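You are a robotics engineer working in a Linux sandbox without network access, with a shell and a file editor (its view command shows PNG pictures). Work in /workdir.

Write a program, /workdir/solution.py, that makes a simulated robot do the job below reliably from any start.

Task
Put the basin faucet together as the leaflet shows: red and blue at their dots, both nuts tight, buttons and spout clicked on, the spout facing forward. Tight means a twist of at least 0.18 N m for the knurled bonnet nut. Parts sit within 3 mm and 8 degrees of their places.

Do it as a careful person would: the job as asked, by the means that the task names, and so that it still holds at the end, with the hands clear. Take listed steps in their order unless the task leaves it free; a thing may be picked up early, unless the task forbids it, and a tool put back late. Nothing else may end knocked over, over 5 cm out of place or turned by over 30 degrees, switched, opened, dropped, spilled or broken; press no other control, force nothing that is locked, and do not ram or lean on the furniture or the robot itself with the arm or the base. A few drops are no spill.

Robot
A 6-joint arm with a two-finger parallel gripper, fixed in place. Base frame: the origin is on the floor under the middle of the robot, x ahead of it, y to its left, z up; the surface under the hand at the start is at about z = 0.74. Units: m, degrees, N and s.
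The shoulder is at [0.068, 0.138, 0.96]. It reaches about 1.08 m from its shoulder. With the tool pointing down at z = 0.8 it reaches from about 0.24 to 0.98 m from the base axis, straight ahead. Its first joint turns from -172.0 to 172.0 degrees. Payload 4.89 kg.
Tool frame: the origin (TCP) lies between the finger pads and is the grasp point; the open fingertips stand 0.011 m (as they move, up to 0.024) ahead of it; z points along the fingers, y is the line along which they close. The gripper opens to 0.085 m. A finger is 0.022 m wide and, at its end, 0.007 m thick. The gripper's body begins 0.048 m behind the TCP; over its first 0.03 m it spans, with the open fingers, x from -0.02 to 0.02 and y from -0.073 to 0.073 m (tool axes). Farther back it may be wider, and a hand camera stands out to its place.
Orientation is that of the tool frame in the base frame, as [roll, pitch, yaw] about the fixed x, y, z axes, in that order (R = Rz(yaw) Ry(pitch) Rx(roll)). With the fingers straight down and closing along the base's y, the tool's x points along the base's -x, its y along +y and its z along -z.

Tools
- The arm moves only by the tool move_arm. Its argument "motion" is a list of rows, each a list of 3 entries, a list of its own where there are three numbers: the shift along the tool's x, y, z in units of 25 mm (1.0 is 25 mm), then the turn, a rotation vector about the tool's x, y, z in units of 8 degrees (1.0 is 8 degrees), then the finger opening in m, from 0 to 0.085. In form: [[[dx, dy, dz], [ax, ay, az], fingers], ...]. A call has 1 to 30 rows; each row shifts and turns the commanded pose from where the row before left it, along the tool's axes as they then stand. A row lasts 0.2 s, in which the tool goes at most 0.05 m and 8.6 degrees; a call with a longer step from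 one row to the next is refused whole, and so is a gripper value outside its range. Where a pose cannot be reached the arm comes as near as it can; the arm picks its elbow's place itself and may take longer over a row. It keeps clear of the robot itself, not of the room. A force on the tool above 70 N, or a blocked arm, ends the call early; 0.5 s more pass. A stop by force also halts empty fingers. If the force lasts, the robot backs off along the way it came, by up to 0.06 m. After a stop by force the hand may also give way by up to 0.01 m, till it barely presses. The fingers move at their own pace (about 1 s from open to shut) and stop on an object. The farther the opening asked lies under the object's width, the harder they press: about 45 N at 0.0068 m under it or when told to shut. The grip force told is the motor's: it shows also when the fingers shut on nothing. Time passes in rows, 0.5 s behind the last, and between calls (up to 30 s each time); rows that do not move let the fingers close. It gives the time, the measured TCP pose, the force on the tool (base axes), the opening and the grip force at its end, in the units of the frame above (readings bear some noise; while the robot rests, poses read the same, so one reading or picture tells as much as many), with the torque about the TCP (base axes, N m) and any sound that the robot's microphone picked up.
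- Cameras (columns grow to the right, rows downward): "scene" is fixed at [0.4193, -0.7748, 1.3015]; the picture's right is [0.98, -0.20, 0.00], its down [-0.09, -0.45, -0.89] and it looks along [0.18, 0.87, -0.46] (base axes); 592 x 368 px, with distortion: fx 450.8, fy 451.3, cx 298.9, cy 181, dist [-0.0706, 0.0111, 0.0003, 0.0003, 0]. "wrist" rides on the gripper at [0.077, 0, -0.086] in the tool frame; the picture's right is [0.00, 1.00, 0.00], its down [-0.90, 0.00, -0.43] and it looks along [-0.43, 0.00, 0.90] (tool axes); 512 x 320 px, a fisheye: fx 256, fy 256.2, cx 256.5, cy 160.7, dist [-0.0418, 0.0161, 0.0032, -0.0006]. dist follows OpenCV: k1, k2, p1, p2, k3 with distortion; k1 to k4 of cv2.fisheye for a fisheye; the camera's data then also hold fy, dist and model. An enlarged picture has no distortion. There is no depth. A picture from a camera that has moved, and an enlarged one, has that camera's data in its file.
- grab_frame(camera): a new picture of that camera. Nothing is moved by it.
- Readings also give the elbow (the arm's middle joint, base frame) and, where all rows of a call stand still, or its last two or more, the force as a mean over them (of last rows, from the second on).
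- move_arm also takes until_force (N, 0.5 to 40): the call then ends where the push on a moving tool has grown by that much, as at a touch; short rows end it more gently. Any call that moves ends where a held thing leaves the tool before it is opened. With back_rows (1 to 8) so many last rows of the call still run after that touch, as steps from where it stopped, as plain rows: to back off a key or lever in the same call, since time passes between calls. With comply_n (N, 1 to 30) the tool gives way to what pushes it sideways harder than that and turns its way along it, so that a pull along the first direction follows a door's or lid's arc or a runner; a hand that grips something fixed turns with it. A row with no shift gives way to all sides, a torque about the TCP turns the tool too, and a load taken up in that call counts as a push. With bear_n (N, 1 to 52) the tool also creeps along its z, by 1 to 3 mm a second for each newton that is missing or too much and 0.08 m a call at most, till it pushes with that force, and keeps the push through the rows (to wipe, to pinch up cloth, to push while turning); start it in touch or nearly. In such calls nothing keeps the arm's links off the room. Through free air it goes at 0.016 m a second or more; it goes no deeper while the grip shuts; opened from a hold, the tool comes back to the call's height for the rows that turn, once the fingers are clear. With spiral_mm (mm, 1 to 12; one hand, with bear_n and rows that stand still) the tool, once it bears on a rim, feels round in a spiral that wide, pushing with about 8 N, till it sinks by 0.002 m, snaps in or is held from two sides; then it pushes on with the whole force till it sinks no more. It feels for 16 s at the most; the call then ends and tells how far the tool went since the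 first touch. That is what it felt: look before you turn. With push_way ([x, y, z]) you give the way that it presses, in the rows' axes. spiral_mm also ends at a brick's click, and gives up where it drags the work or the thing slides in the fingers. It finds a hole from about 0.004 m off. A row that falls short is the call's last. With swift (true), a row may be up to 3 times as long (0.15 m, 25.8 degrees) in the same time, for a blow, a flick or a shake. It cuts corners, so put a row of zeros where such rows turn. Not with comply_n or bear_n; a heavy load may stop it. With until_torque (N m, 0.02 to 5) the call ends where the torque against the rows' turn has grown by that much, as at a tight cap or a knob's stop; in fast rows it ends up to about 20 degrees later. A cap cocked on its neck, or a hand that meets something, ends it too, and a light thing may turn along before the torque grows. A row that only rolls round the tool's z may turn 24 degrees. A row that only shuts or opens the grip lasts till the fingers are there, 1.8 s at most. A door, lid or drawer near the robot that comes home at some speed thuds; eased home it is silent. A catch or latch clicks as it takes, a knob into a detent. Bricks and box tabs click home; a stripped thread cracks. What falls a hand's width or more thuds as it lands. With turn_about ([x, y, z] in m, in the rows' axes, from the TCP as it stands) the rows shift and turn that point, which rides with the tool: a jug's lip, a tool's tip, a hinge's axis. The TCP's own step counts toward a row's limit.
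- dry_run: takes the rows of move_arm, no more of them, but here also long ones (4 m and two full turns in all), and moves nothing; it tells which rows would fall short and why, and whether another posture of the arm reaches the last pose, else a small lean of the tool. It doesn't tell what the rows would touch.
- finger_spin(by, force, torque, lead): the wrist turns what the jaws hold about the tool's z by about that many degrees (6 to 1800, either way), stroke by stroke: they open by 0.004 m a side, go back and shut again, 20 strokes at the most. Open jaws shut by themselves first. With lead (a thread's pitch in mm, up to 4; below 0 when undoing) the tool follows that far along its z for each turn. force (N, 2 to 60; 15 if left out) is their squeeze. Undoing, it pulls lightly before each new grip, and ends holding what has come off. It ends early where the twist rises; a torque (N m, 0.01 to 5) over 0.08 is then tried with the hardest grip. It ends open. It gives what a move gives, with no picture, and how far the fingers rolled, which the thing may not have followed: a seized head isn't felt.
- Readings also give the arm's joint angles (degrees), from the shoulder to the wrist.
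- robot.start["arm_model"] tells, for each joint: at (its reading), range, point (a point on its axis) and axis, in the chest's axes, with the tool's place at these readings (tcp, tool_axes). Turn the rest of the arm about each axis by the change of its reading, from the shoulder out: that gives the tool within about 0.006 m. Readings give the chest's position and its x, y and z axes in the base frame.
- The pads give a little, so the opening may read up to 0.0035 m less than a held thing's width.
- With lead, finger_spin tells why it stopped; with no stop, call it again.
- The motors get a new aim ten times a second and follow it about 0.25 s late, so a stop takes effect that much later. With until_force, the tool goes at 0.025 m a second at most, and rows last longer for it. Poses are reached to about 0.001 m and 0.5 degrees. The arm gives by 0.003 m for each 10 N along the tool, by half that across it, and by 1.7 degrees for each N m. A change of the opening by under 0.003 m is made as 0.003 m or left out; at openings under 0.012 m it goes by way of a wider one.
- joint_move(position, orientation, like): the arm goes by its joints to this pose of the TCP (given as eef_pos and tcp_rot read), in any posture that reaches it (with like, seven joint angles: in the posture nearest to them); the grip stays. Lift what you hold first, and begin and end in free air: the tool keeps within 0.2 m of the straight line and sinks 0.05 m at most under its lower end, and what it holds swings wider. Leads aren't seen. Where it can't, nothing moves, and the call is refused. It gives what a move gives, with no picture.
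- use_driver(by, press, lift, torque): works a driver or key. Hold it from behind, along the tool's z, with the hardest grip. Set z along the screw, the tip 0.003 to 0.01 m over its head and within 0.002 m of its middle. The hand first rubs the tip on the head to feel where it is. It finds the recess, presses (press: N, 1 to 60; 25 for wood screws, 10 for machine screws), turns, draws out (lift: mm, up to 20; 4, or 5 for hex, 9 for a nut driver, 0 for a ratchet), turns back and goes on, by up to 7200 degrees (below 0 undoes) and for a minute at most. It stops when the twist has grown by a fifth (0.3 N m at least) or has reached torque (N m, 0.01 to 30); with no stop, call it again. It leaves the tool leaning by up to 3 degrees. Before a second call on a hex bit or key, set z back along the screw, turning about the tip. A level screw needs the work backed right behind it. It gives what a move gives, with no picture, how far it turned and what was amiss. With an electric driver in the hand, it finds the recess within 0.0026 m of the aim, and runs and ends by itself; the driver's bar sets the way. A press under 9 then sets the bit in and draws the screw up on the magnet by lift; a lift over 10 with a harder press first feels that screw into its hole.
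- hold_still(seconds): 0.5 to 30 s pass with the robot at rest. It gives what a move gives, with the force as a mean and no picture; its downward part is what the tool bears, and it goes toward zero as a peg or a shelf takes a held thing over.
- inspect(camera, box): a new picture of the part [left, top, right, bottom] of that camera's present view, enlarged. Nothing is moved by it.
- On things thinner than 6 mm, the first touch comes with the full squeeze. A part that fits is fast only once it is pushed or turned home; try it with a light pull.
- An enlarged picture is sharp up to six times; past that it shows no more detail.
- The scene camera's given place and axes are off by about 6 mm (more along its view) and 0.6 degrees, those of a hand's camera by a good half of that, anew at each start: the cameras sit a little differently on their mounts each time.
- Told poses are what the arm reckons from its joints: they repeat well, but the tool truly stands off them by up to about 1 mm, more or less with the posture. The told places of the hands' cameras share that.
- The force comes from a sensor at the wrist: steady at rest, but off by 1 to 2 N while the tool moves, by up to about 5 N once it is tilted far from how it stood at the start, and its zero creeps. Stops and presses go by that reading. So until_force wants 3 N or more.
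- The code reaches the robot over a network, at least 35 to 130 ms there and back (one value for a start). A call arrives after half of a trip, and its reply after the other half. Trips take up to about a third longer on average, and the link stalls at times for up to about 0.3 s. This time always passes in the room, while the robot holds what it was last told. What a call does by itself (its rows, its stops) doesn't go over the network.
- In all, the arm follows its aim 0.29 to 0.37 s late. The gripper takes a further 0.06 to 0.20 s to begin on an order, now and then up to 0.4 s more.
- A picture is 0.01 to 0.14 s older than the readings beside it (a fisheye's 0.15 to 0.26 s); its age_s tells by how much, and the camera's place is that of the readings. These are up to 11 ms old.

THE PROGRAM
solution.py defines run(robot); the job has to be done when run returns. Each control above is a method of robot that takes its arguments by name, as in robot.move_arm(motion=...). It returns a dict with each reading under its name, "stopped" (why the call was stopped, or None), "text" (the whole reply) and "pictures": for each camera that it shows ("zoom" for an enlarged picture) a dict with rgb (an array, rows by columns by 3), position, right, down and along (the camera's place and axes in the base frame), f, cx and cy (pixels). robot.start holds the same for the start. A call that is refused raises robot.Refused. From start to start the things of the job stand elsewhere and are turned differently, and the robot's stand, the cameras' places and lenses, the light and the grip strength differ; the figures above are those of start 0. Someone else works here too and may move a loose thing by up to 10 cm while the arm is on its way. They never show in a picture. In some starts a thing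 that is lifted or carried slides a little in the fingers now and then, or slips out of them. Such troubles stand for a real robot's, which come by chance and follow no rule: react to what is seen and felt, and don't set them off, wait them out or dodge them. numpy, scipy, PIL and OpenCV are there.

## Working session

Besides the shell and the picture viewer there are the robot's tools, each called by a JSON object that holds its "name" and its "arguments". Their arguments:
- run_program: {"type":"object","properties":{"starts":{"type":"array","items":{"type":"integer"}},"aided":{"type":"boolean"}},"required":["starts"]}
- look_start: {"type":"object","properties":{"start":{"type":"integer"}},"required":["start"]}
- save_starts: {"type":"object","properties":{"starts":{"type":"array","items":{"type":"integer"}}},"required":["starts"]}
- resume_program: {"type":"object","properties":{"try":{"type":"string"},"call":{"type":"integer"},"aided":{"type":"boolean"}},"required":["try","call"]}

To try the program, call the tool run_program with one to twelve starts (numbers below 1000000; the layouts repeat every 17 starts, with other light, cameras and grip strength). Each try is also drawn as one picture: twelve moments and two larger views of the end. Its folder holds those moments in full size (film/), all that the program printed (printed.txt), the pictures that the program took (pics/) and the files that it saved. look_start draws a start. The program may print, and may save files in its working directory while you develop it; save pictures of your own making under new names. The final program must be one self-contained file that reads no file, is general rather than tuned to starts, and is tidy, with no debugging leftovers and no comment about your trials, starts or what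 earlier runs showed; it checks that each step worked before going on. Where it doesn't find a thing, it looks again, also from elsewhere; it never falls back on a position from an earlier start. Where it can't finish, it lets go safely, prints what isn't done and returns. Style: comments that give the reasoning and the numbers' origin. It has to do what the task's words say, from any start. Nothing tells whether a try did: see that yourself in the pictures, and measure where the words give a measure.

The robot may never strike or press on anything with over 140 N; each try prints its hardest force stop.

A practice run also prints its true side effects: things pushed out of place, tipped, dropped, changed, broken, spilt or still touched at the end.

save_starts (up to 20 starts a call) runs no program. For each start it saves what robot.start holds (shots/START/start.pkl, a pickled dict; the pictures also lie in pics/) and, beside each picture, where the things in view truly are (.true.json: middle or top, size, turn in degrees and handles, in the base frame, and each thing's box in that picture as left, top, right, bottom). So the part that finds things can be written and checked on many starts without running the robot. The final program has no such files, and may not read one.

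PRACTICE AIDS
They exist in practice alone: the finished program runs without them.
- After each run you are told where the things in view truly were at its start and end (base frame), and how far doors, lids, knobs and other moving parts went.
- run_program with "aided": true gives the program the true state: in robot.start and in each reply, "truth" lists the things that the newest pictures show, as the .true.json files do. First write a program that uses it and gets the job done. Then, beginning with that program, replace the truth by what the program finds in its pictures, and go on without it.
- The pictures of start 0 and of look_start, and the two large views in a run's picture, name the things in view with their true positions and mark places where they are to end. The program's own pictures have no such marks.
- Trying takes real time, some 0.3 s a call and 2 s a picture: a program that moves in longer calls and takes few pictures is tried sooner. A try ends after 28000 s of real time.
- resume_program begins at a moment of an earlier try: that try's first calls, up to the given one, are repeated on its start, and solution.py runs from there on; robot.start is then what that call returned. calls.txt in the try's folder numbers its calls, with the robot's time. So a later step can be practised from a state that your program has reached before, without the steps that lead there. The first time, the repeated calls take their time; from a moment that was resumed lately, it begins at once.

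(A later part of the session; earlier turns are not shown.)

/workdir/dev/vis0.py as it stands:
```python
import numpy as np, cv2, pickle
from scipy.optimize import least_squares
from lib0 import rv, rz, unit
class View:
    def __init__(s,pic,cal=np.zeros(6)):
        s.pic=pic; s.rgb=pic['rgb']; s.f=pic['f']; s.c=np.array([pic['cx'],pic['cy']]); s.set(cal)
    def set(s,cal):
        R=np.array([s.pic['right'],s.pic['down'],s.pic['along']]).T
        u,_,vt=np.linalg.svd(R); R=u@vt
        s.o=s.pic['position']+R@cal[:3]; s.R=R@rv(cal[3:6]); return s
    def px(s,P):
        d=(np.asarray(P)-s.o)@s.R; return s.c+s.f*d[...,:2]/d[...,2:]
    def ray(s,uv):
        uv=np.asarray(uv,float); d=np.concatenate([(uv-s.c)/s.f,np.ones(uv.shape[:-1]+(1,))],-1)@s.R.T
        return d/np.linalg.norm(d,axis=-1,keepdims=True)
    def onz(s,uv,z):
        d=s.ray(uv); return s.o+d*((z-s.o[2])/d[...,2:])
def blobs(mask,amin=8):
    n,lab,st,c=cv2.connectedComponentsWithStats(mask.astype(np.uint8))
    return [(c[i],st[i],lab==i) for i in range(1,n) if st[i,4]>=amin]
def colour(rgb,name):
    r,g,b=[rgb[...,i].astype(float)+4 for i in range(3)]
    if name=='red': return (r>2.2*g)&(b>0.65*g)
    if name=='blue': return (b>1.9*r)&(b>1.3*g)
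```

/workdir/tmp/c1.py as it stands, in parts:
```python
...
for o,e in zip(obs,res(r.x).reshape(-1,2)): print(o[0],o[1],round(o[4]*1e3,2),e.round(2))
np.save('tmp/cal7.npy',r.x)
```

```bash
cd /workdir; cat > dev/arm1.py <<'E'
import numpy as np, cv2, pickle
from scipy.spatial.transform import Rotation
np.set_printoptions(precision=4,suppress=True,linewidth=160)
UP=np.array([0,0,1.]); DOWN=np.diag([-1.,1,-1])
def unit(v):
    v=np.asarray(v,float); return v/np.linalg.norm(v,axis=-1,keepdims=True)
def rv(v): return cv2.Rodrigues(np.asarray(v,float))[0]
def logr(R): return Rotation.from_matrix(R).as_rotvec()
def rz(a): return rv([0,0,np.radians(a)])
def tool(yaw,lean=0,roll=0): return rz(yaw)@DOWN@rv([0,np.radians(lean),0])@rv([np.radians(roll),0,0])
def skew(v): return np.array([[0,-v[2],v[1]],[v[2],0,-v[0]],[-v[1],v[0],0]])
def tip(w): return 0.011+0.94*(np.sqrt(0.0571**2-(w/2-0.0049)**2)-0.043)
CAMP=np.array([0.0765,0,-0.086]); CAMA=unit([-0.431,0,0.902])
class Kin:
    def __init__(s,start):
        m=start['arm_model']; P=np.array(m['point']); A=np.array(m['axis'])
        s.o=np.array(start['chest position'])+P[0]; u=unit(A[1])
        flat=lambda v: np.linalg.norm(v-u*(v@u))
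        s.upper=flat(P[3]-P[1]); s.fore=flat(P[4]-P[3]); z=np.array(m['tool_axes'][2]); a5=unit(A[5]); tcp=np.array(m['tcp'])
        s.d6=(tcp-P[5])@z; W=tcp-s.d6*z; s.d4=(W-P[0])@u; s.d5=(P[4]-W)@a5
        s.lim=np.array(m['range'])[[0,1,3,4,5,6]]
    def ik(s,p,R):
        z=R[:,2]; W=p-s.d6*z-s.o; rho=np.hypot(W[0],W[1])
        if rho<s.d4+0.05: return None
        q1=np.arctan2(W[1],W[0])-np.arcsin(s.d4/rho); e=np.array([np.cos(q1),np.sin(q1),0]); u=np.array([-e[1],e[0],0])
        a5=unit(np.cross(u,z)); W1=W+s.d5*a5; r,h=W1@e,W1[2]; d=np.hypot(r,h)
        c=(d*d-s.upper**2-s.fore**2)/(2*s.upper*s.fore)
        if abs(c)>1: return None
        q3=np.arccos(c); q2=np.arctan2(r,h)-np.arctan2(s.fore*np.sin(q3),s.upper+s.fore*c)
        q4=q2+q3-np.arctan2(a5[2],-a5@e)
        return np.degrees([q1,q2,q3,q4,np.arccos(z@u),np.arctan2(np.cross(a5,R[:,0])@z,a5@R[:,0])])
    def orient(s,q):
        q=np.radians(q)
        return rv([0,0,q[0]])@rv([0,q[1]+q[2]-q[3],0])@rv([np.pi/2-q[4],0,0])@DOWN@rv([0,0,q[5]])
class Arm:
    def __init__(s,robot):
        s.robot=robot; s.kin=Kin(robot.start); s.take(robot.start); s.resync(); s.opening=0.085 if s.last['finger_force']<2 else 0.0; s.log=[]
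        s.fish=robot.start['pictures']['wrist'] if 'wrist' in robot.start.get('pictures',{}) else pickle.load(open('/workdir/shots/7/start.pkl','rb'))['pictures']['wrist']
    def take(s,r):
        s.last=r; s.p=np.array(r['eef_pos']); s.R=Rotation.from_euler('xyz',r['tcp_rot'],degrees=True).as_matrix(); return r
    def resync(s):
        s.cp,s.cR=s.p.copy(),s.R.copy(); s.P=np.diag([1e-3]*3+[0.006]*3)**2
    def send(s,poses,free=True,**k):
        for i in range(0,len(poses),30):
            rows=[]; p0=s.cp
            for p,R in poses[i:i+30]:
                rows.append([(s.cR.T@(p-s.cp)/0.025).tolist(),(np.degrees(logr(s.cR.T@R))/8).tolist(),float(s.opening)]); s.cp,s.cR=np.array(p),R
            r=s.take(s.robot.move_arm(motion=rows,**k))
            if r['stopped'] or 'bear_n' in k or 'comply_n' in k: s.resync(); break
            F=np.eye(6); F[:3,3:]=-skew(s.cp-p0); s.P=F@s.P@F.T+np.diag([1e-4]*3+[3e-4]*3)**2
            if free:
                K=s.P@np.linalg.inv(s.P+np.diag([5e-4]*3+[0.004]*3)**2); d=K@np.r_[s.p-s.cp,logr(s.R@s.cR.T)]
                s.cp=s.cp+d[:3]; s.cR=rv(d[3:])@s.cR; s.P=(np.eye(6)-K)@s.P
        return r
    def line(s,p,R=None,step=0.03,ang=7,**k):
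        R=s.cR if R is None else R; p=np.array(p,float); w=logr(s.cR.T@R); d=p-s.cp
        n=int(max(1,np.ceil(np.linalg.norm(d)/step),np.ceil(np.degrees(np.linalg.norm(w))/ang)))
        return s.send([(s.cp+d*t,s.cR@rv(w*t)) for t in np.arange(1,n+1)/n],**k)
    def swing(s,p,R):
        k=s.kin; q0=k.ik(s.cp,s.cR); q1=k.ik(p,R); assert q1 is not None and abs(q1[5])<174,('unreachable',p,q1)
        cyl=lambda p: np.array([np.hypot(*(p-k.o)[:2]),np.arctan2((p-k.o)[1],(p-k.o)[0]),p[2]])
        a,b=cyl(s.cp),cyl(p)
        def at(t):
            c=a+(b-a)*t; return np.array([k.o[0]+c[0]*np.cos(c[1]),k.o[1]+c[0]*np.sin(c[1]),c[2]]),k.orient(q0+(q1-q0)*t)
        n=1
        while True:
            P=[at(t) for t in np.arange(n+1)/n]
            if all(np.linalg.norm(x[0]-y[0])<0.04 and np.degrees(np.linalg.norm(logr(x[1].T@y[1])))<8 for x,y in zip(P,P[1:])): break
            n+=1
        return s.send(P[1:])
    def fine(s,p,R,tol=0.0004):
        for i in range(6):
            s.line(p if i==0 else s.cp+(p-s.p)*0.7,R,free=i==0)
            if np.linalg.norm((s.p-p)[:2])<tol: break
    def grip(s,w,**k):
        s.opening=w; return s.send([(s.cp,s.cR)],**k)
    def say(s,tag):
        r=s.last; extra=[l for l in r['text'].split('\n') if l.split(':')[0] not in ('time_s','eef_pos','tcp_rot','ft_force','wrist_torque','grip_width','finger_force','joint angles','elbow','chest position','chest axes',"joints allow a turn about the tool's z of")]
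        print(tag,'t',r['time_s'],r['eef_pos'],r['tcp_rot'],'F',r['ft_force'],'T',r['wrist_torque'],'w',r['grip_width'],r['finger_force'],'|',r['stopped'],extra)
    def settle(s): return s.take(s.robot.hold_still(seconds=0.5))
    def zoom(s,target,size,tag=''):
        d=(np.array(target)-s.p-s.R@CAMP); al=s.R@CAMA; ri=s.R[:,1]; x,y,z=d@ri,d@np.cross(al,ri),d@al
        h=size/2/z; r=np.hypot(x,y)/z
        c=np.array([[x/z-h,y/z-h],[x/z+h,y/z+h]]); f=s.fish
        def px(c):
            r=np.linalg.norm(c)+1e-9; th=np.arctan(r); k=f['dist']; return np.array([f['cx'],f['cy']])+f['f']*th*(1+k[0]*th**2+k[1]*th**4+k[2]*th**6+k[3]*th**8)*c/r
        m=px(np.array([x,y])/z); hh=max(20,256*size/2/np.linalg.norm(d))
        box=[int(max(0,m[0]-hh)),int(max(0,m[1]-hh)),int(min(512,m[0]+hh)),int(min(320,m[1]+hh))]
        r=s.robot.inspect(camera='wrist',box=box); z=r['pictures']['zoom']; z.update(tool_p=s.p.copy(),tool_R=s.R.copy(),tag=tag,truth=r.get('truth'),box=box,target=np.array(target)); s.log.append(z); return z
    def zoom_scene(s,target,size,tag=''):
        f=s.robot.start['pictures']['scene'] if 'scene' in s.robot.start.get('pictures',{}) else s.scene
        d=np.array(target)-f['position']; z=d@f['along']; c=np.array([d@f['right'],d@f['down']])/z; r2=c@c
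        m=np.array([f['cx'],f['cy']])+f['f']*c*(1+f['dist'][0]*r2+f['dist'][1]*r2*r2); hh=f['f']*size/2/z
        box=[int(max(0,m[0]-hh*1.6)),int(max(0,m[1]-hh)),int(min(592,m[0]+hh*1.6)),int(min(368,m[1]+hh))]
        r=s.robot.inspect(camera='scene',box=box); z=r['pictures']['zoom']; z.update(tool_p=s.p.copy(),tool_R=s.R.copy(),tag='S'+tag,truth=r.get('truth')); s.log.append(z); return z
    def view(s,c,d,yaw,lean=0):
        R=tool(yaw,lean); s.swing(np.array(c)-R@(CAMP+CAMA*d),R); s.settle()
    def save(s): pickle.dump(s.log,open('log.pkl','wb'))
E
cat > tmp/t.py <<'E'
import sys; sys.path.insert(0,'/workdir/dev')
from arm1 import *
for i in (0,1,5):
    s=pickle.load(open(f'shots/{i}/start.pkl','rb')); k=Kin(s); R=Rotation.from_euler('xyz',s['tcp_rot'],degrees=True).as_matrix()
    print(k.upper,k.fore,k.d4,k.d5,k.d6,k.ik(np.array(s['eef_pos']),R),s['joint angles'])
R=tool(125,25);p=np.array([0.5824,0.4751,0.9695]); q=k.ik(p,R); print(q,np.abs(k.orient(q)-R).max())
E
python3 tmp/t.py
cat > solution.py <<'E'
import sys; sys.path.insert(0,'/workdir/dev')
from arm1 import *
def run(robot):
    a=Arm(robot)
    red,blue=np.array([0.5236,0.4193,0.761]),np.array([0.6962,0.3138,0.761])
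    ex=unit(blue-red); ey=np.cross(UP,ex); M=(red+blue)/2+0.035*ey+0.025*UP
    for yaw,lean in [(40,0),(40,-30),(110,0),(110,25),(170,10),(125,-35),(30,15),(-50,0),(-50,25),(-110,15),(-50,-35)]:
        a.view(M,0.27,yaw,lean)
        for t,n in [(M-0.1*ex-0.012*ey,'A'),(M+0.008*ey,'M'),(M+0.1*ex-0.012*ey,'B')]:
            try: a.zoom(t,0.09,n)
            except robot.Refused as e: print(e)
    for c,n,sz in [([0.66,0.55,0.753],'spout',0.17),([0.586,0.596,0.768],'rest',0.22)]:
        for yaw,lean in [(40,0),(110,20),(-40,20),(170,0),(-100,0)]:
            a.view(c,0.27,yaw,lean); a.zoom(c,sz,n)
            if n=='rest': a.zoom([0.51,0.62,0.79],0.1,'rod')
    for c,n,sz in [([0.413,0.584,0.77],'cart',0.075),([0.167,0.562,0.76],'cover',0.075),([0.395,0.731,0.748],'handle',0.07),([0.385,0.523,0.748],'nut',0.05),([0.463,0.532,0.746],'button',0.04)]:
        b=np.degrees(np.arctan2(c[1],c[0]))
        for yaw,lean,d in [(b+90,22,0.25),(b+90,-45,0.27),(b,-15,0.27),(b-90,0,0.25)]:
            a.view(c,d,yaw,lean); a.zoom(c,sz,n)
    a.save()
E
```

```text
0.4249852905168623 0.39204295524790456 0.13402764440713663 0.10000423261370277 0.24203548000000003 [-3.2812  4.1155 91.3226 95.4381 90.     -3.2812] [-3.3, 4.1, 0.0, 91.4, 95.5, 90.0, -3.3]
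0.4250178128491164 0.39202920735724206 0.13397753191765963 0.09997669710293561 0.24207086 [ 85.7937  16.8355  90.457  107.2925  90.      85.7937] [85.8, 16.8, 0.0, 90.4, 107.3, 90.0, 85.8]
0.4250057483705706 0.3919573182159163 0.13391980968105474 0.10009785950024651 0.24207912 [ 9.2402  1.2818 93.5068 94.7886 90.      9.2402] [9.2, 1.3, 0.0, 93.6, 94.9, 90.0, 9.2]
[ 39.6914  34.3801  73.1482 105.3442 114.9105 -84.8261] 2.220446049250313e-16
```

{"name": "run_program", "arguments": {"starts": [7]}}

```text
start 7: the program ran to its end; ended at 208 s after 153 calls; force stops 0; side effects: none; picture: runs/009_start7/film.png
truly, at the start (base frame, m): red valve cartridge middle [0.831, 0.28, 0.77], turned 151.0 degrees; chrome valve cover middle [0.167, 0.562, 0.76], turned 113.0 degrees; cross handle middle [0.395, 0.731, 0.748], turned -45.0 degrees; blue valve cartridge middle [0.413, 0.584, 0.77], turned -140.0 degrees; chrome valve cover middle [0.809, 0.16, 0.76], turned 43.0 degrees; cross handle middle [0.732, 0.469, 0.748], turned -40.0 degrees; black spout seal middle [0.881, 0.327, 0.744], turned 98.0 degrees; drain lift rod middle [0.506, 0.62, 0.793], turned -17.0 degrees; knurled bonnet nut middle [0.385, 0.523, 0.748], turned 30.0 degrees; red index button middle [0.463, 0.532, 0.746], turned 126.0 degrees; knurled bonnet nut middle [0.942, 0.391, 0.748], turned 57.0 degrees; blue index button middle [0.829, 0.394, 0.746], turned -141.0 degrees; faucet spout middle [0.66, 0.55, 0.753], turned -44.0 degrees
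truly, at the end (base frame, m): red valve cartridge middle [0.831, 0.28, 0.77], turned 151.0 degrees; chrome valve cover middle [0.167, 0.562, 0.76], turned 113.0 degrees; cross handle middle [0.395, 0.731, 0.748], turned -45.0 degrees; blue valve cartridge middle [0.413, 0.584, 0.77], turned -140.0 degrees; chrome valve cover middle [0.809, 0.16, 0.76], turned 43.0 degrees; cross handle middle [0.732, 0.469, 0.748], turned -40.0 degrees; black spout seal middle [0.881, 0.327, 0.744], turned 98.0 degrees; drain lift rod middle [0.511, 0.616, 0.793], turned -20.0 degrees; knurled bonnet nut middle [0.385, 0.523, 0.748], turned 30.0 degrees; red index button middle [0.463, 0.532, 0.746], turned 126.0 degrees; knurled bonnet nut middle [0.942, 0.391, 0.748], turned 57.0 degrees; blue index button middle [0.829, 0.394, 0.746], turned -141.0 degrees; faucet spout middle [0.663, 0.548, 0.753], turned -44.0 degrees; spout rest middle [0.589, 0.594, 0.768], turned -16.0 degrees
```

```bash
cd /workdir; cat > tmp/c2.py <<'E'
import sys; sys.path.insert(0,'/workdir/dev')
from vis0 import *
np.set_printoptions(precision=4,suppress=True,linewidth=150)
L=pickle.load(open('runs/009_start7/log.pkl','rb'))
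V=[View(p) for p in L]
g={'red':np.array([0.5236,0.4193,0.761]),'blue':np.array([0.6962,0.3138,0.761])}
obs=[]
for i,v in enumerate(V):
    if v.pic['tag'] not in 'AB': continue
    for n in g:
        e=v.px(g[n]); B=[b for b in blobs(colour(v.rgb,n),100)]
        if not B: continue
        b=min(B,key=lambda b:np.linalg.norm(b[0]-e))
        sc=v.f/np.linalg.norm(g[n]-v.o)
        yy,xx=np.nonzero(b[2]); P=v.onz(np.c_[xx,yy],0.761)[:,:2]; ev=4*np.sqrt(np.linalg.eigvalsh(np.cov(P.T)))
        if np.linalg.norm(b[0]-e)/sc<0.006 and 0.0072<ev[0] and ev[1]<0.0095: obs.append((i,n,b[0],sc,ev))
def res(x):
    P={'red':x[6:9],'blue':x[9:12]}
    return np.concatenate([(V[i].set(x[:6]).px(P[n])-uv)/sc*1e3 for i,n,uv,sc,d in obs])
r=least_squares(res,np.r_[np.zeros(6),g['red'],g['blue']],x_scale=0.001,loss='soft_l1',f_scale=0.3)
print(r.x[:3]*1e3,np.degrees(r.x[3:6]),r.x[6:9],r.x[9:12],r.x[12:],np.linalg.norm(r.x[6:9]-r.x[9:12]))
for o,e in zip(obs,res(r.x).reshape(-1,2)): print(o[0],o[1],(o[4]*1e3).round(2),e.round(2))
np.save('tmp/cal7.npy',r.x)
E
python3 tmp/c2.py
cat > tmp/hough.py <<'E'
import sys; sys.path.insert(0,'/workdir/dev')
from vis0 import *
from scipy.optimize import minimize
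from scipy.ndimage import map_coordinates, maximum_filter
np.set_printoptions(precision=4,suppress=True,linewidth=150)
def prep(v,s=1.0):
    im=cv2.GaussianBlur(np.log(v.rgb.astype(np.float32)+15),(0,0),s)
    v.gx=cv2.Sobel(im,-1,1,0)/8; v.gy=cv2.Sobel(im,-1,0,1)/8; return v
def samp(v,P,T):
    uv=v.px(P); t=v.px(P+1e-4*T)-uv; t/=np.linalg.norm(t,axis=-1,keepdims=True)+1e-12
    sh=uv.shape[:-1]; u=uv.reshape(-1,2).astype(np.float32); n=len(u); pad=(-n)%1000; u=np.r_[u,np.zeros((pad,2),np.float32)].reshape(-1,1000,2)
    gx=cv2.remap(v.gx,u,None,cv2.INTER_LINEAR).reshape(-1,3)[:n].reshape(sh+(3,)); gy=cv2.remap(v.gy,u,None,cv2.INTER_LINEAR).reshape(-1,3)[:n].reshape(sh+(3,))
    a=np.linalg.norm(gx*t[...,1:]-gy*t[...,:1],axis=-1); b=np.linalg.norm(gx*t[...,:1]+gy*t[...,1:],axis=-1)
    e=np.maximum(a-2*b,0); return e/(e+0.06)
def hmap(V,c,rs,zs):
    th=np.linspace(0,2*np.pi,48,endpoint=False); E=np.c_[np.cos(th),np.sin(th),0*th]; T=np.c_[-np.sin(th),np.cos(th),0*th]
    P=np.r_[c,0]+rs[None,:,None,None]*E+zs[:,None,None,None]*np.array([0,0,1.])
    return sum(samp(v,P,T).mean(-1) for v in V)/len(V)
def measure(V,c,rmax,z0,z1,name):
    rs=np.arange(0.002,rmax,0.0003); zs=np.arange(z0,z1,0.0004)
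    f=lambda c:-np.sort(hmap(V,c*1e-3,rs[::1],zs[::2]).ravel())[-12:].mean()
    c=np.array(c[:2])*1e3
    G=[(f(c+[dx,dy]),dx,dy) for dx in (-1.2,-.6,0,.6,1.2) for dy in (-1.2,-.6,0,.6,1.2)]; c=c+min(G)[1:]
    r=minimize(f,c,method='Nelder-Mead',options=dict(initial_simplex=[c,c+[.3,0],c+[0,.3]],xatol=0.03,fatol=1,maxfev=40)); c=r.x*1e-3
    rs=np.arange(0.002,rmax,0.0001); zs=np.arange(z0,z1,0.0002); H=hmap(V,c,rs,zs)
    pk=np.argwhere((H==maximum_filter(H,(7,7)))); pk=sorted(pk,key=lambda k:-H[k[0],k[1]])[:9]
    print(name,c,' '.join(f'(r{rs[j]*1e3:.1f},z{(zs[i]-0.74)*1e3:.1f},{H[i,j]:.2f})' for i,j in pk)); return c
def side(v,c,half,z0,z1,s=10000):
    d=unit(np.r_[(np.array(c[:2])-v.o[:2]),0]); e=np.cross(d,[0,0,1.])
    xs=np.arange(-half,half,1/s); zs=np.arange(z1,z0,-1/s)
    P=np.r_[c[:2],0]+xs[None,:,None]*e+zs[:,None,None]*np.array([0,0,1.])
    im=cv2.remap(v.rgb,v.px(P).astype(np.float32),None,cv2.INTER_CUBIC)[...,::-1].copy()
    for z in np.arange(0,0.14,0.005):
        y=int((z1-0.74-z)*s); cv2.line(im,(0,y),(12,y),(0,0,255)); cv2.putText(im,f'{z*1e3:.0f}',(14,y+4),0,0.35,(0,0,255))
    for x in np.arange(-0.03,0.031,0.005): cv2.line(im,(int((x+half)*s),0),(int((x+half)*s),10),(0,0,255))
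    return im
if __name__=='__main__':
    x=np.load('tmp/cal7.npy'); L=pickle.load(open('runs/009_start7/log.pkl','rb')); V=[prep(View(p,x[:6])) for p in L]
    tag=lambda t:[v for v in V if v.pic['tag']==t]
    red,blue=x[6:9],x[9:12]; ex=unit((blue-red)*[1,1,0]); ey=np.cross([0,0,1],ex); O=(red+blue)/2
    ims=[]
    for t,a,b,rm in [('A',-0.1012,0.035,0.017),('B',0.1012,0.035,0.017),('M',0,0.035,0.019),('M',0,0.063,0.008)]:
        best=max((hmap(tag(t),(O+a*ex+bb*ey)[:2],np.arange(0.003,rm,0.0005),np.arange(0.785,0.805,0.001)).max(),bb) for bb in np.arange(b-0.008,b+0.008,0.001))
        c=measure(tag(t),O+a*ex+best[1]*ey,rm,0.762,0.81,t); print('   local',(c-O[:2])@ex[:2],(c-O[:2])@ey[:2])
        if t!='B': ims.append(side(tag(t)[1],c,0.022,0.735,0.81))
    for c,n,rm,z1 in [([0.413,0.584,0.77],'cart',0.012,0.805),([0.167,0.562,0.76],'cover',0.024,0.785),([0.385,0.523,0.748],'nut',0.02,0.76),([0.463,0.532,0.746],'button',0.011,0.755)]:
        c=measure(tag(n),c,rm,0.738,z1,n); ims.append(side(tag(n)[1],c,0.025 if n=='cover' else 0.02,0.735,0.81))
    ims.append(side(tag('handle')[1],[0.395,0.731],0.033,0.735,0.81))
    cv2.imwrite('tmp/m.png',np.vstack([cv2.copyMakeBorder(h,0,0,0,2000-h.shape[1],0) for h in (np.hstack(ims[:4]),np.hstack(ims[4:]))]))
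E
time python3 tmp/hough.py
```

```text
[-1.2114 -0.7184 -1.105 ] [0.0439 0.1302 0.184 ] [0.5243 0.4195 0.7609] [0.6947 0.3152 0.7617] [] 0.19978004062779217
14 blue [9.37 9.42] [-0.  0.]
21 red [8.24 9.24] [ 0. -0.]
29 blue [9.4 9.5] [ 0. -0.]
32 blue [8.43 9.19] [-0. -0.]
A [0.5445 0.4524] (r10.4,z52.6,0.71) (r11.9,z54.4,0.59) (r13.4,z54.6,0.50) (r13.9,z53.8,0.47) (r14.3,z43.4,0.37) (r14.6,z48.0,0.29) (r12.7,z52.2,0.28) (r14.0,z29.4,0.26) (r14.1,z33.8,0.24)
   local -0.0998354289668928 0.03859004462845851
B [0.7148 0.3477] (r10.4,z52.6,0.71) (r12.0,z54.4,0.57) (r13.4,z54.2,0.51) (r14.3,z53.0,0.46) (r14.5,z44.0,0.35) (r14.0,z29.2,0.28) (r12.9,z51.4,0.26) (r12.8,z50.6,0.25) (r13.7,z34.6,0.23)
   local 0.100073894882487 0.03812143013018982
M [0.6265 0.3949] (r9.0,z58.2,0.55) (r6.9,z60.2,0.45) (r15.2,z34.2,0.43) (r16.1,z33.8,0.40) (r9.0,z34.2,0.26) (r15.7,z26.2,0.25) (r15.6,z25.0,0.24) (r8.7,z64.2,0.23) (r9.1,z52.0,0.23)
   local 9.691251761527109e-05 0.03235701194578825
M [0.6437 0.423 ] (r2.8,z51.4,0.52) (r6.7,z52.6,0.49) (r5.0,z53.4,0.47) (r5.8,z53.6,0.47) (r5.6,z49.8,0.28) (r4.5,z48.0,0.24) (r5.6,z47.6,0.23) (r6.0,z58.4,0.23) (r7.0,z49.0,0.21)
   local 0.00011909291847495182 0.0653080481317622
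cart [0.4126 0.5836] (r9.9,z16.2,0.45) (r9.9,z20.6,0.45) (r9.6,z21.4,0.43) (r9.8,z4.2,0.39) (r9.7,z0.6,0.34) (r3.1,z58.8,0.29) (r6.9,z35.8,0.28) (r5.7,z37.2,0.25) (r2.0,z60.2,0.25)
cover [0.1665 0.5616] (r7.7,z40.2,0.74) (r20.0,z40.2,0.41) (r7.7,z36.6,0.35) (r22.0,z37.4,0.30) (r22.0,z38.2,0.30) (r7.6,z43.8,0.27) (r22.2,z34.8,0.26) (r20.8,z34.2,0.24) (r20.7,z35.2,0.23)
nut [0.3846 0.5227] (r7.7,z15.4,0.77) (r17.6,z15.4,0.47) (r7.8,z12.4,0.37) (r17.8,z-0.4,0.26) (r7.6,z18.8,0.25) (r17.8,z12.0,0.25) (r7.9,z8.6,0.22) (r5.6,z11.2,0.21) (r2.9,z14.0,0.21)
button [0.4626 0.5315] (r9.0,z8.6,0.52) (r9.3,z0.4,0.33) (r9.2,z3.2,0.28) (r7.0,z11.0,0.27) (r6.9,z12.4,0.22) (r7.0,z4.2,0.19) (r10.5,z2.2,0.18) (r10.9,z4.0,0.17) (r6.9,z5.8,0.17)
real	1m9.233s
user	1m4.654s
sys	0m8.222s
```

View /workdir/tmp/m.png

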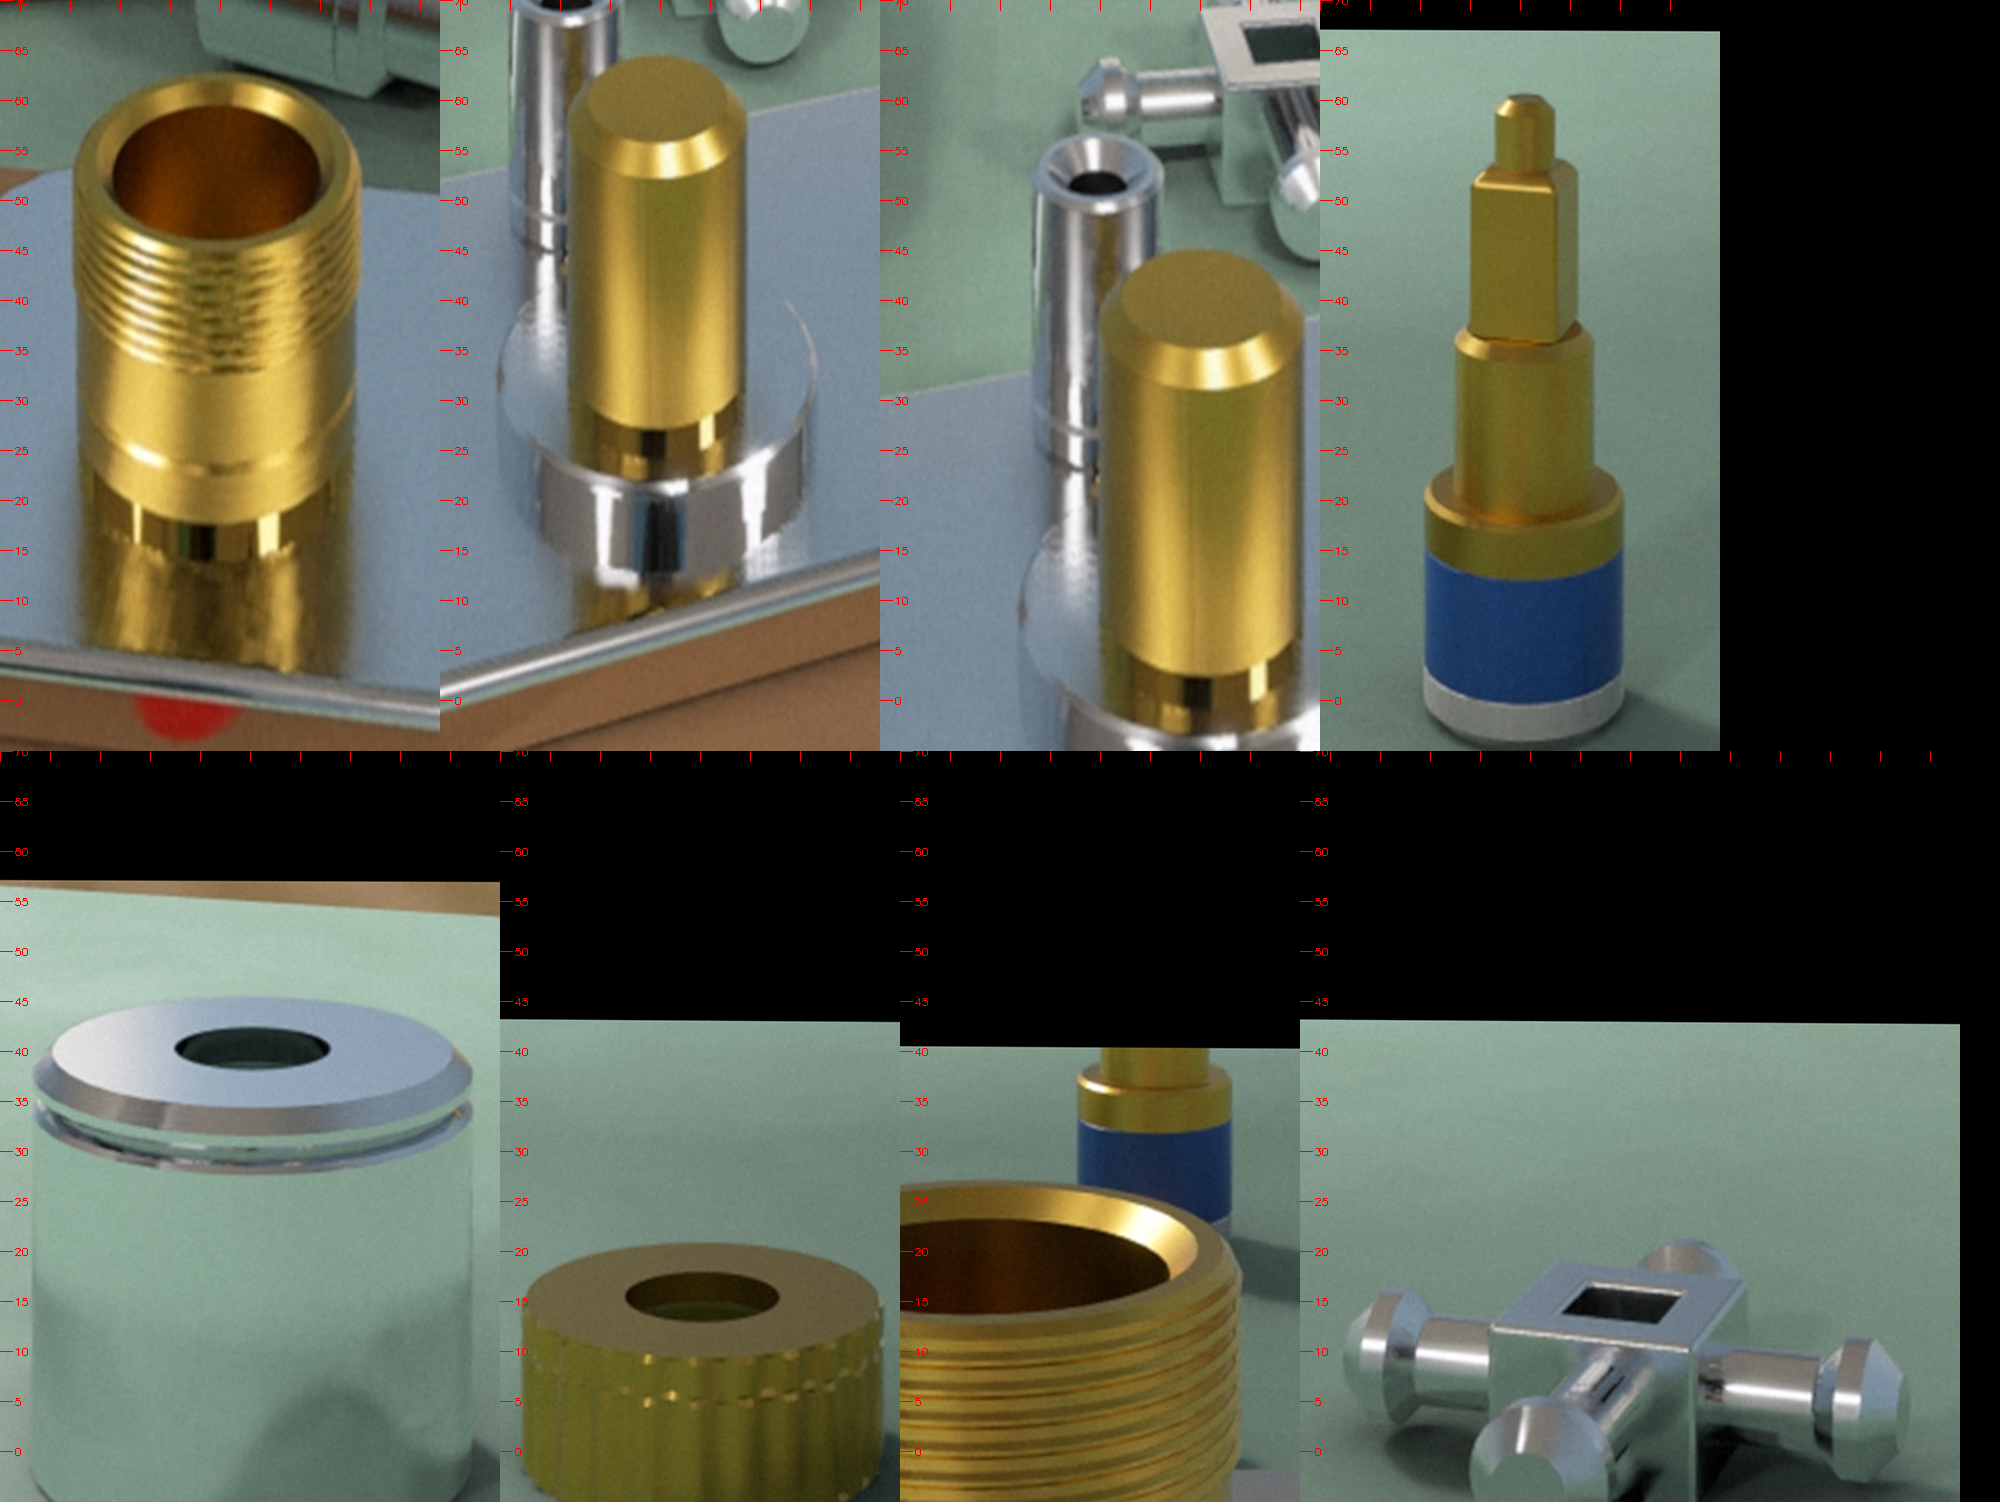

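```bash
cd /workdir
cat > tmp/m2.py <<'E'
import sys; sys.path.insert(0,'/workdir/dev'); sys.path.insert(0,'/workdir/tmp')
from hough import *
x=np.load('tmp/cal7.npy'); L=pickle.load(open('runs/009_start7/log.pkl','rb')); V=[prep(View(p,x[:6])) for p in L]
tag=lambda t:[v for v in V if v.pic['tag']==t]
def top(v,c,yaw,hx,hy,s,tick=0.01):
    R=rz(yaw); xs=np.arange(-hx,hx,1/s); ys=np.arange(hy,-hy,-1/s)
    P=np.array(c)+xs[None,:,None]*R[:,0]+ys[:,None,None]*R[:,1]
    im=cv2.remap(v.rgb,v.px(P).astype(np.float32),None,cv2.INTER_CUBIC)[...,::-1].copy()
    for t in np.arange(-0.2,0.2,tick):
        X=int((t+hx)*s); Y=int((hy-t)*s)
        cv2.line(im,(X,0),(X,8),(0,0,255)); cv2.putText(im,f'{t*1e3:.0f}',(X-8,20),0,0.33,(0,0,255))
        cv2.line(im,(0,Y),(8,Y),(0,0,255)); cv2.putText(im,f'{t*1e3:.0f}',(10,Y+4),0,0.33,(0,0,255))
    return im
a=top(tag('spout')[1],[0.66,0.55,0.753],-44+90,0.08,0.065,6000)
b=top(tag('rest')[1],[0.586,0.596,0.752],-17,0.11,0.05,4000)
c=top(tag('handle')[0],[0.395,0.731,0.756],-45,0.033,0.0237,8000,0.005)
d=side(tag('rod')[0],[0.506,0.62],0.03,0.74,0.84,7800)
W=np.zeros((800,2300,3),np.uint8)
W[:a.shape[0],:a.shape[1]]=a; W[:b.shape[0],965:965+b.shape[1]]=b; W[410:410+c.shape[0],965:965+c.shape[1]]=c; W[:d.shape[0],1830:1830+d.shape[1]]=d
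cv2.imwrite('tmp/m.png',W)
measure(tag('rod'),[0.506,0.62],0.01,0.755,0.84,'rod')
measure(tag('rod'),np.array([0.506,0.62])+0.024*rz(-17)[:2,0],0.011,0.755,0.78,'peg')
E
python3 tmp/m2.py
```

```text
rod [0.5058 0.6197] (r3.3,z32.2,0.56) (r8.0,z32.6,0.53) (r2.3,z32.8,0.46) (r4.2,z33.4,0.45) (r4.9,z93.6,0.32) (r7.0,z91.4,0.27) (r2.2,z39.4,0.17) (r6.8,z78.8,0.17) (r7.1,z79.6,0.16)
peg [0.5325 0.6116] (r9.0,z28.2,0.72) (r6.9,z30.6,0.45) (r8.9,z17.4,0.16) (r10.2,z15.6,0.14) (r3.3,z16.2,0.08) (r2.1,z17.6,0.08) (r2.7,z18.6,0.08) (r4.9,z22.4,0.07) (r4.5,z21.4,0.07)
```

View /workdir/tmp/m.png

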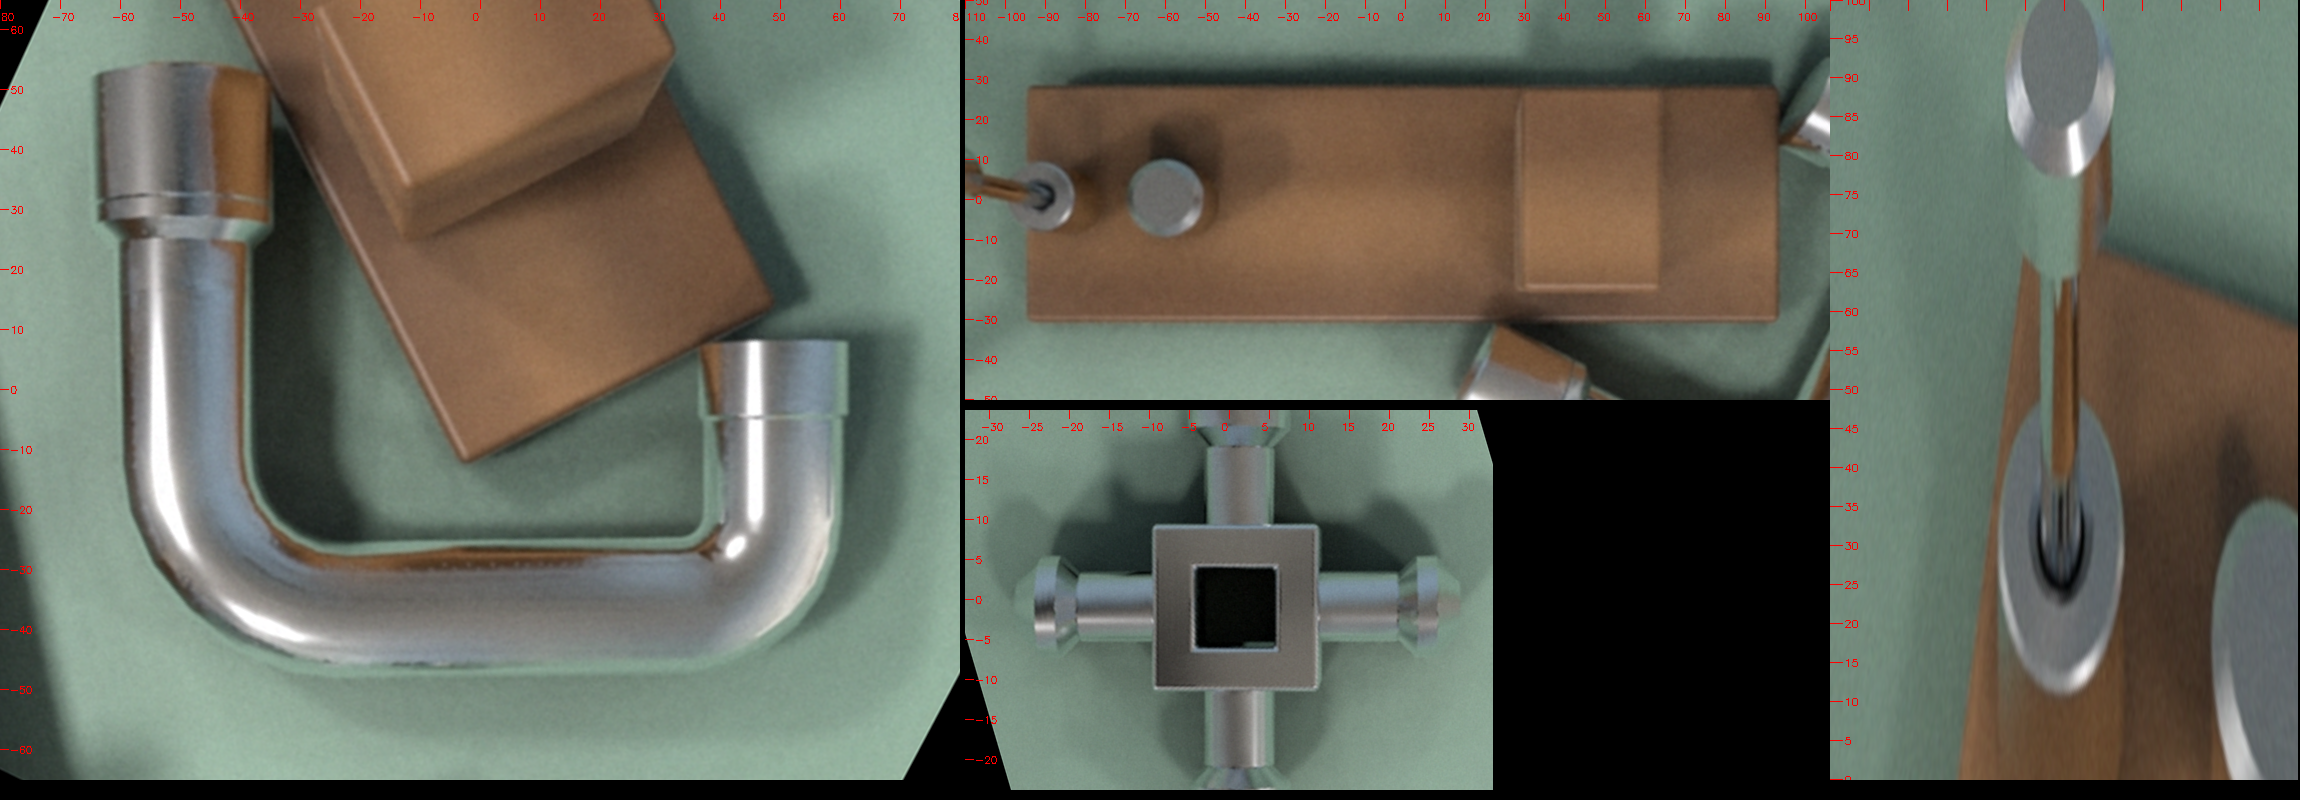

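```bash
cd /workdir
cat > solution.py <<'E'
import sys; sys.path.insert(0,'/workdir/dev')
from arm1 import *
def run(robot):
    a=Arm(robot); Z=0.74
    A=np.array([0.5445,0.4524]); POST=np.array([0.6265,0.3949]); G=np.array([0.6437,0.423]); by=-31.6+90
    P=lambda xy,z: np.array([xy[0],xy[1],Z+z])
    def up(z=0.16): a.line(P(a.cp,z))
    def pick(xy,tipz,w,yaw,name,sq=0.0):
        R=tool(yaw); a.opening=min(0.085,w+0.02); z=tipz+tip(w)
        a.swing(P(xy,0.16),R); a.line(P(xy,z+0.03),R); a.fine(P(xy,z),R); a.say(name+' at'); a.grip(sq); a.say(name+' grip'); up(); a.say('up')
        a.settle(); a.zoom(a.p+a.R[:,2]*0.025,0.08,name); return z
    def down(xy,z0,z1,R,f,name):
        a.swing(P(xy,0.16),R); a.fine(P(xy,z0),R); a.say(name+' above'); a.zoom(a.p+a.R[:,2]*0.035,0.08,name+'above')
        a.line(a.cp-UP*(z0-z1),step=0.002,until_force=f); a.say(name+' down'); a.settle(); a.say('  settled')
    def release(w,name,xy):
        a.grip(w+0.012); a.say('open'); up(); a.zoom_scene(P(xy,0.06),0.1,name)
    z=pick([0.831,0.28],0.039,0.009,151-90,'cart')
    down(A,z+0.058,z+0.02,tool(by),8,'cart'); print('bottom at',a.p[2]-Z-z); release(0.009,'cart',A)
    z=pick([0.3846,0.5227],0.003,0.036,by,'nut')
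    down(A,z+0.098,z+0.03,tool(by),5,'nut'); print('bottom at',a.p[2]-Z-z)
    a.zoom_scene(P(A,0.06),0.1,'nut on')
    for i in range(3):
        r=a.take(robot.finger_spin(by=1080,force=15,torque=0.25,lead=1.5)); a.resync(); a.say('spin'); print('bottom at',a.p[2]-Z-z)
        if r['stopped']: break
    a.opening=0.05; a.line(a.cp); up(); a.zoom_scene(P(A,0.06),0.1,'nut')
    a.save()
E
```

```text
(no output)
```

{"name": "run_program", "arguments": {"starts": [7], "aided": true}}

```text
start 7: the program ran to its end; ended at 130 s after 43 calls; force stops 0; side effects: none; picture: runs/010_start7/film.png
truly, at the start (base frame, m): red valve cartridge middle [0.831, 0.28, 0.77], turned 151.0 degrees; chrome valve cover middle [0.167, 0.562, 0.76], turned 113.0 degrees; cross handle middle [0.395, 0.731, 0.748], turned -45.0 degrees; blue valve cartridge middle [0.413, 0.584, 0.77], turned -140.0 degrees; chrome valve cover middle [0.809, 0.16, 0.76], turned 43.0 degrees; cross handle middle [0.732, 0.469, 0.748], turned -40.0 degrees; black spout seal middle [0.881, 0.327, 0.744], turned 98.0 degrees; drain lift rod middle [0.506, 0.62, 0.793], turned -17.0 degrees; knurled bonnet nut middle [0.385, 0.523, 0.748], turned 30.0 degrees; red index button middle [0.463, 0.532, 0.746], turned 126.0 degrees; knurled bonnet nut middle [0.942, 0.391, 0.748], turned 57.0 degrees; blue index button middle [0.829, 0.394, 0.746], turned -141.0 degrees; faucet spout middle [0.66, 0.55, 0.753], turned -44.0 degrees
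truly, at the end (base frame, m): red valve cartridge middle [0.877, 0.255, 0.75], turned -117.0 degrees; chrome valve cover middle [0.167, 0.562, 0.76], turned 113.0 degrees; cross handle middle [0.395, 0.731, 0.748], turned -45.0 degrees; blue valve cartridge middle [0.413, 0.584, 0.77], turned -140.0 degrees; chrome valve cover middle [0.809, 0.16, 0.76], turned 43.0 degrees; cross handle middle [0.732, 0.469, 0.748], turned -40.0 degrees; black spout seal middle [0.881, 0.327, 0.744], turned 98.0 degrees; drain lift rod middle [0.506, 0.62, 0.793], turned -17.0 degrees; knurled bonnet nut middle [0.545, 0.453, 0.793], turned 32.0 degrees; red index button middle [0.463, 0.532, 0.746], turned 126.0 degrees; knurled bonnet nut middle [0.942, 0.391, 0.748], turned 57.0 degrees; blue index button middle [0.829, 0.394, 0.746], turned -141.0 degrees; faucet spout middle [0.66, 0.55, 0.753], turned -44.0 degrees; spout rest middle [0.586, 0.596, 0.768], turned -17.0 degrees
cart at t 12.2 [0.8307, 0.2796, 0.8027] [-180.0, 0.3, -118.9] F [0.0, 0.4, 0.7] T [-0.07, 0.03, 0.0] w 0.0292 0.1 | None []
cart grip t 13.9 [0.8314, 0.2801, 0.8028] [-180.0, 0.3, -118.9] F [0.0, 0.0, 0.1] T [-0.01, 0.02, 0.0] w 0.0088 50.9 | None ['mean force: [-0.27, 0.28, 0.41]']
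up t 15.4 [0.8308, 0.2798, 0.9001] [-180.0, 0.3, -118.9] F [-0.1, 0.3, -1.0] T [-0.04, -0.02, -0.01] w 0.0088 51.0 | None []
cart above t 24.4 [0.5448, 0.4525, 0.8615] [179.7, 0.2, -121.5] F [0.1, -0.3, 0.0] T [0.05, 0.03, 0.0] w 0.0 37.3 | None []
cart down t 29.2 [0.5447, 0.4531, 0.8235] [179.8, 0.2, -121.5] F [0.4, -0.6, 0.3] T [0.09, 0.08, 0.02] w 0.0 37.1 | None []
  settled t 30.3 [0.5446, 0.4531, 0.8235] [179.7, 0.2, -121.5] F [0.5, -0.4, 0.3] T [0.08, 0.08, 0.02] w 0.0 37.3 | None ['mean force: [0.39, -0.51, 0.37]']
bottom at 0.02024731700389855
open t 31.8 [0.5446, 0.4531, 0.8235] [179.8, 0.2, -121.5] F [0.5, -0.4, 0.1] T [0.06, 0.07, 0.02] w 0.0208 0.0 | None ['mean force: [0.38, -0.52, 0.38]']
nut at t 37.1 [0.3845, 0.5229, 0.7661] [180.0, -0.2, -121.6] F [0.1, 0.1, 0.2] T [0.01, 0.02, 0.02] w 0.056 0.1 | None []
nut grip t 38.6 [0.3844, 0.5228, 0.7662] [180.0, -0.2, -121.6] F [-0.1, -0.2, 0.7] T [0.05, -0.03, 0.02] w 0.0364 50.9 | None ['mean force: [-0.24, -0.2, 0.58]']
up t 40.2 [0.3846, 0.5225, 0.9007] [180.0, -0.2, -121.6] F [0.0, 0.0, -0.2] T [0.01, 0.01, 0.0] w 0.0364 51.2 | None []
nut above t 45.0 [0.5444, 0.4527, 0.8639] [180.0, -0.1, -121.6] F [-0.6, 1.0, 0.2] T [-0.13, -0.09, 0.03] w 0.0364 51.0 | None []
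nut down t 51.1 [0.5443, 0.452, 0.8158] [180.0, -0.1, -121.6] F [-0.5, -0.3, 0.6] T [0.06, 0.01, 0.02] w 0.0364 50.9 | stopped in row 27: the force on the tool changed by as much as was asked; the commanded pose now lies on the row's line, as far along as the tool got ["stopped in row 27: the force on the tool changed by as much as was asked; the commanded pose now lies on the row's line, as far along as the tool got"]
  settled t 52.2 [0.5443, 0.452, 0.8158] [180.0, -0.1, -121.6] F [-0.4, -0.5, 0.5] T [0.09, -0.02, 0.01] w 0.0364 51.1 | None ['mean force: [-0.37, -0.53, 0.55]']
bottom at 0.049977644769784724
spin t 127.5 [0.5442, 0.4521, 0.8133] [179.2, 0.3, 117.1] F [-0.1, -0.3, 0.5] T [0.05, -0.02, 0.01] w 0.054 0.1 | the twist at the wrist rose to the torque asked for ['mean force: [-0.01, -0.13, 0.61]', 'fingers rolled: 1028.0', 'strokes: 8', 'stopped: the twist at the wrist rose to the torque asked for']
bottom at 0.04747764476978478
```

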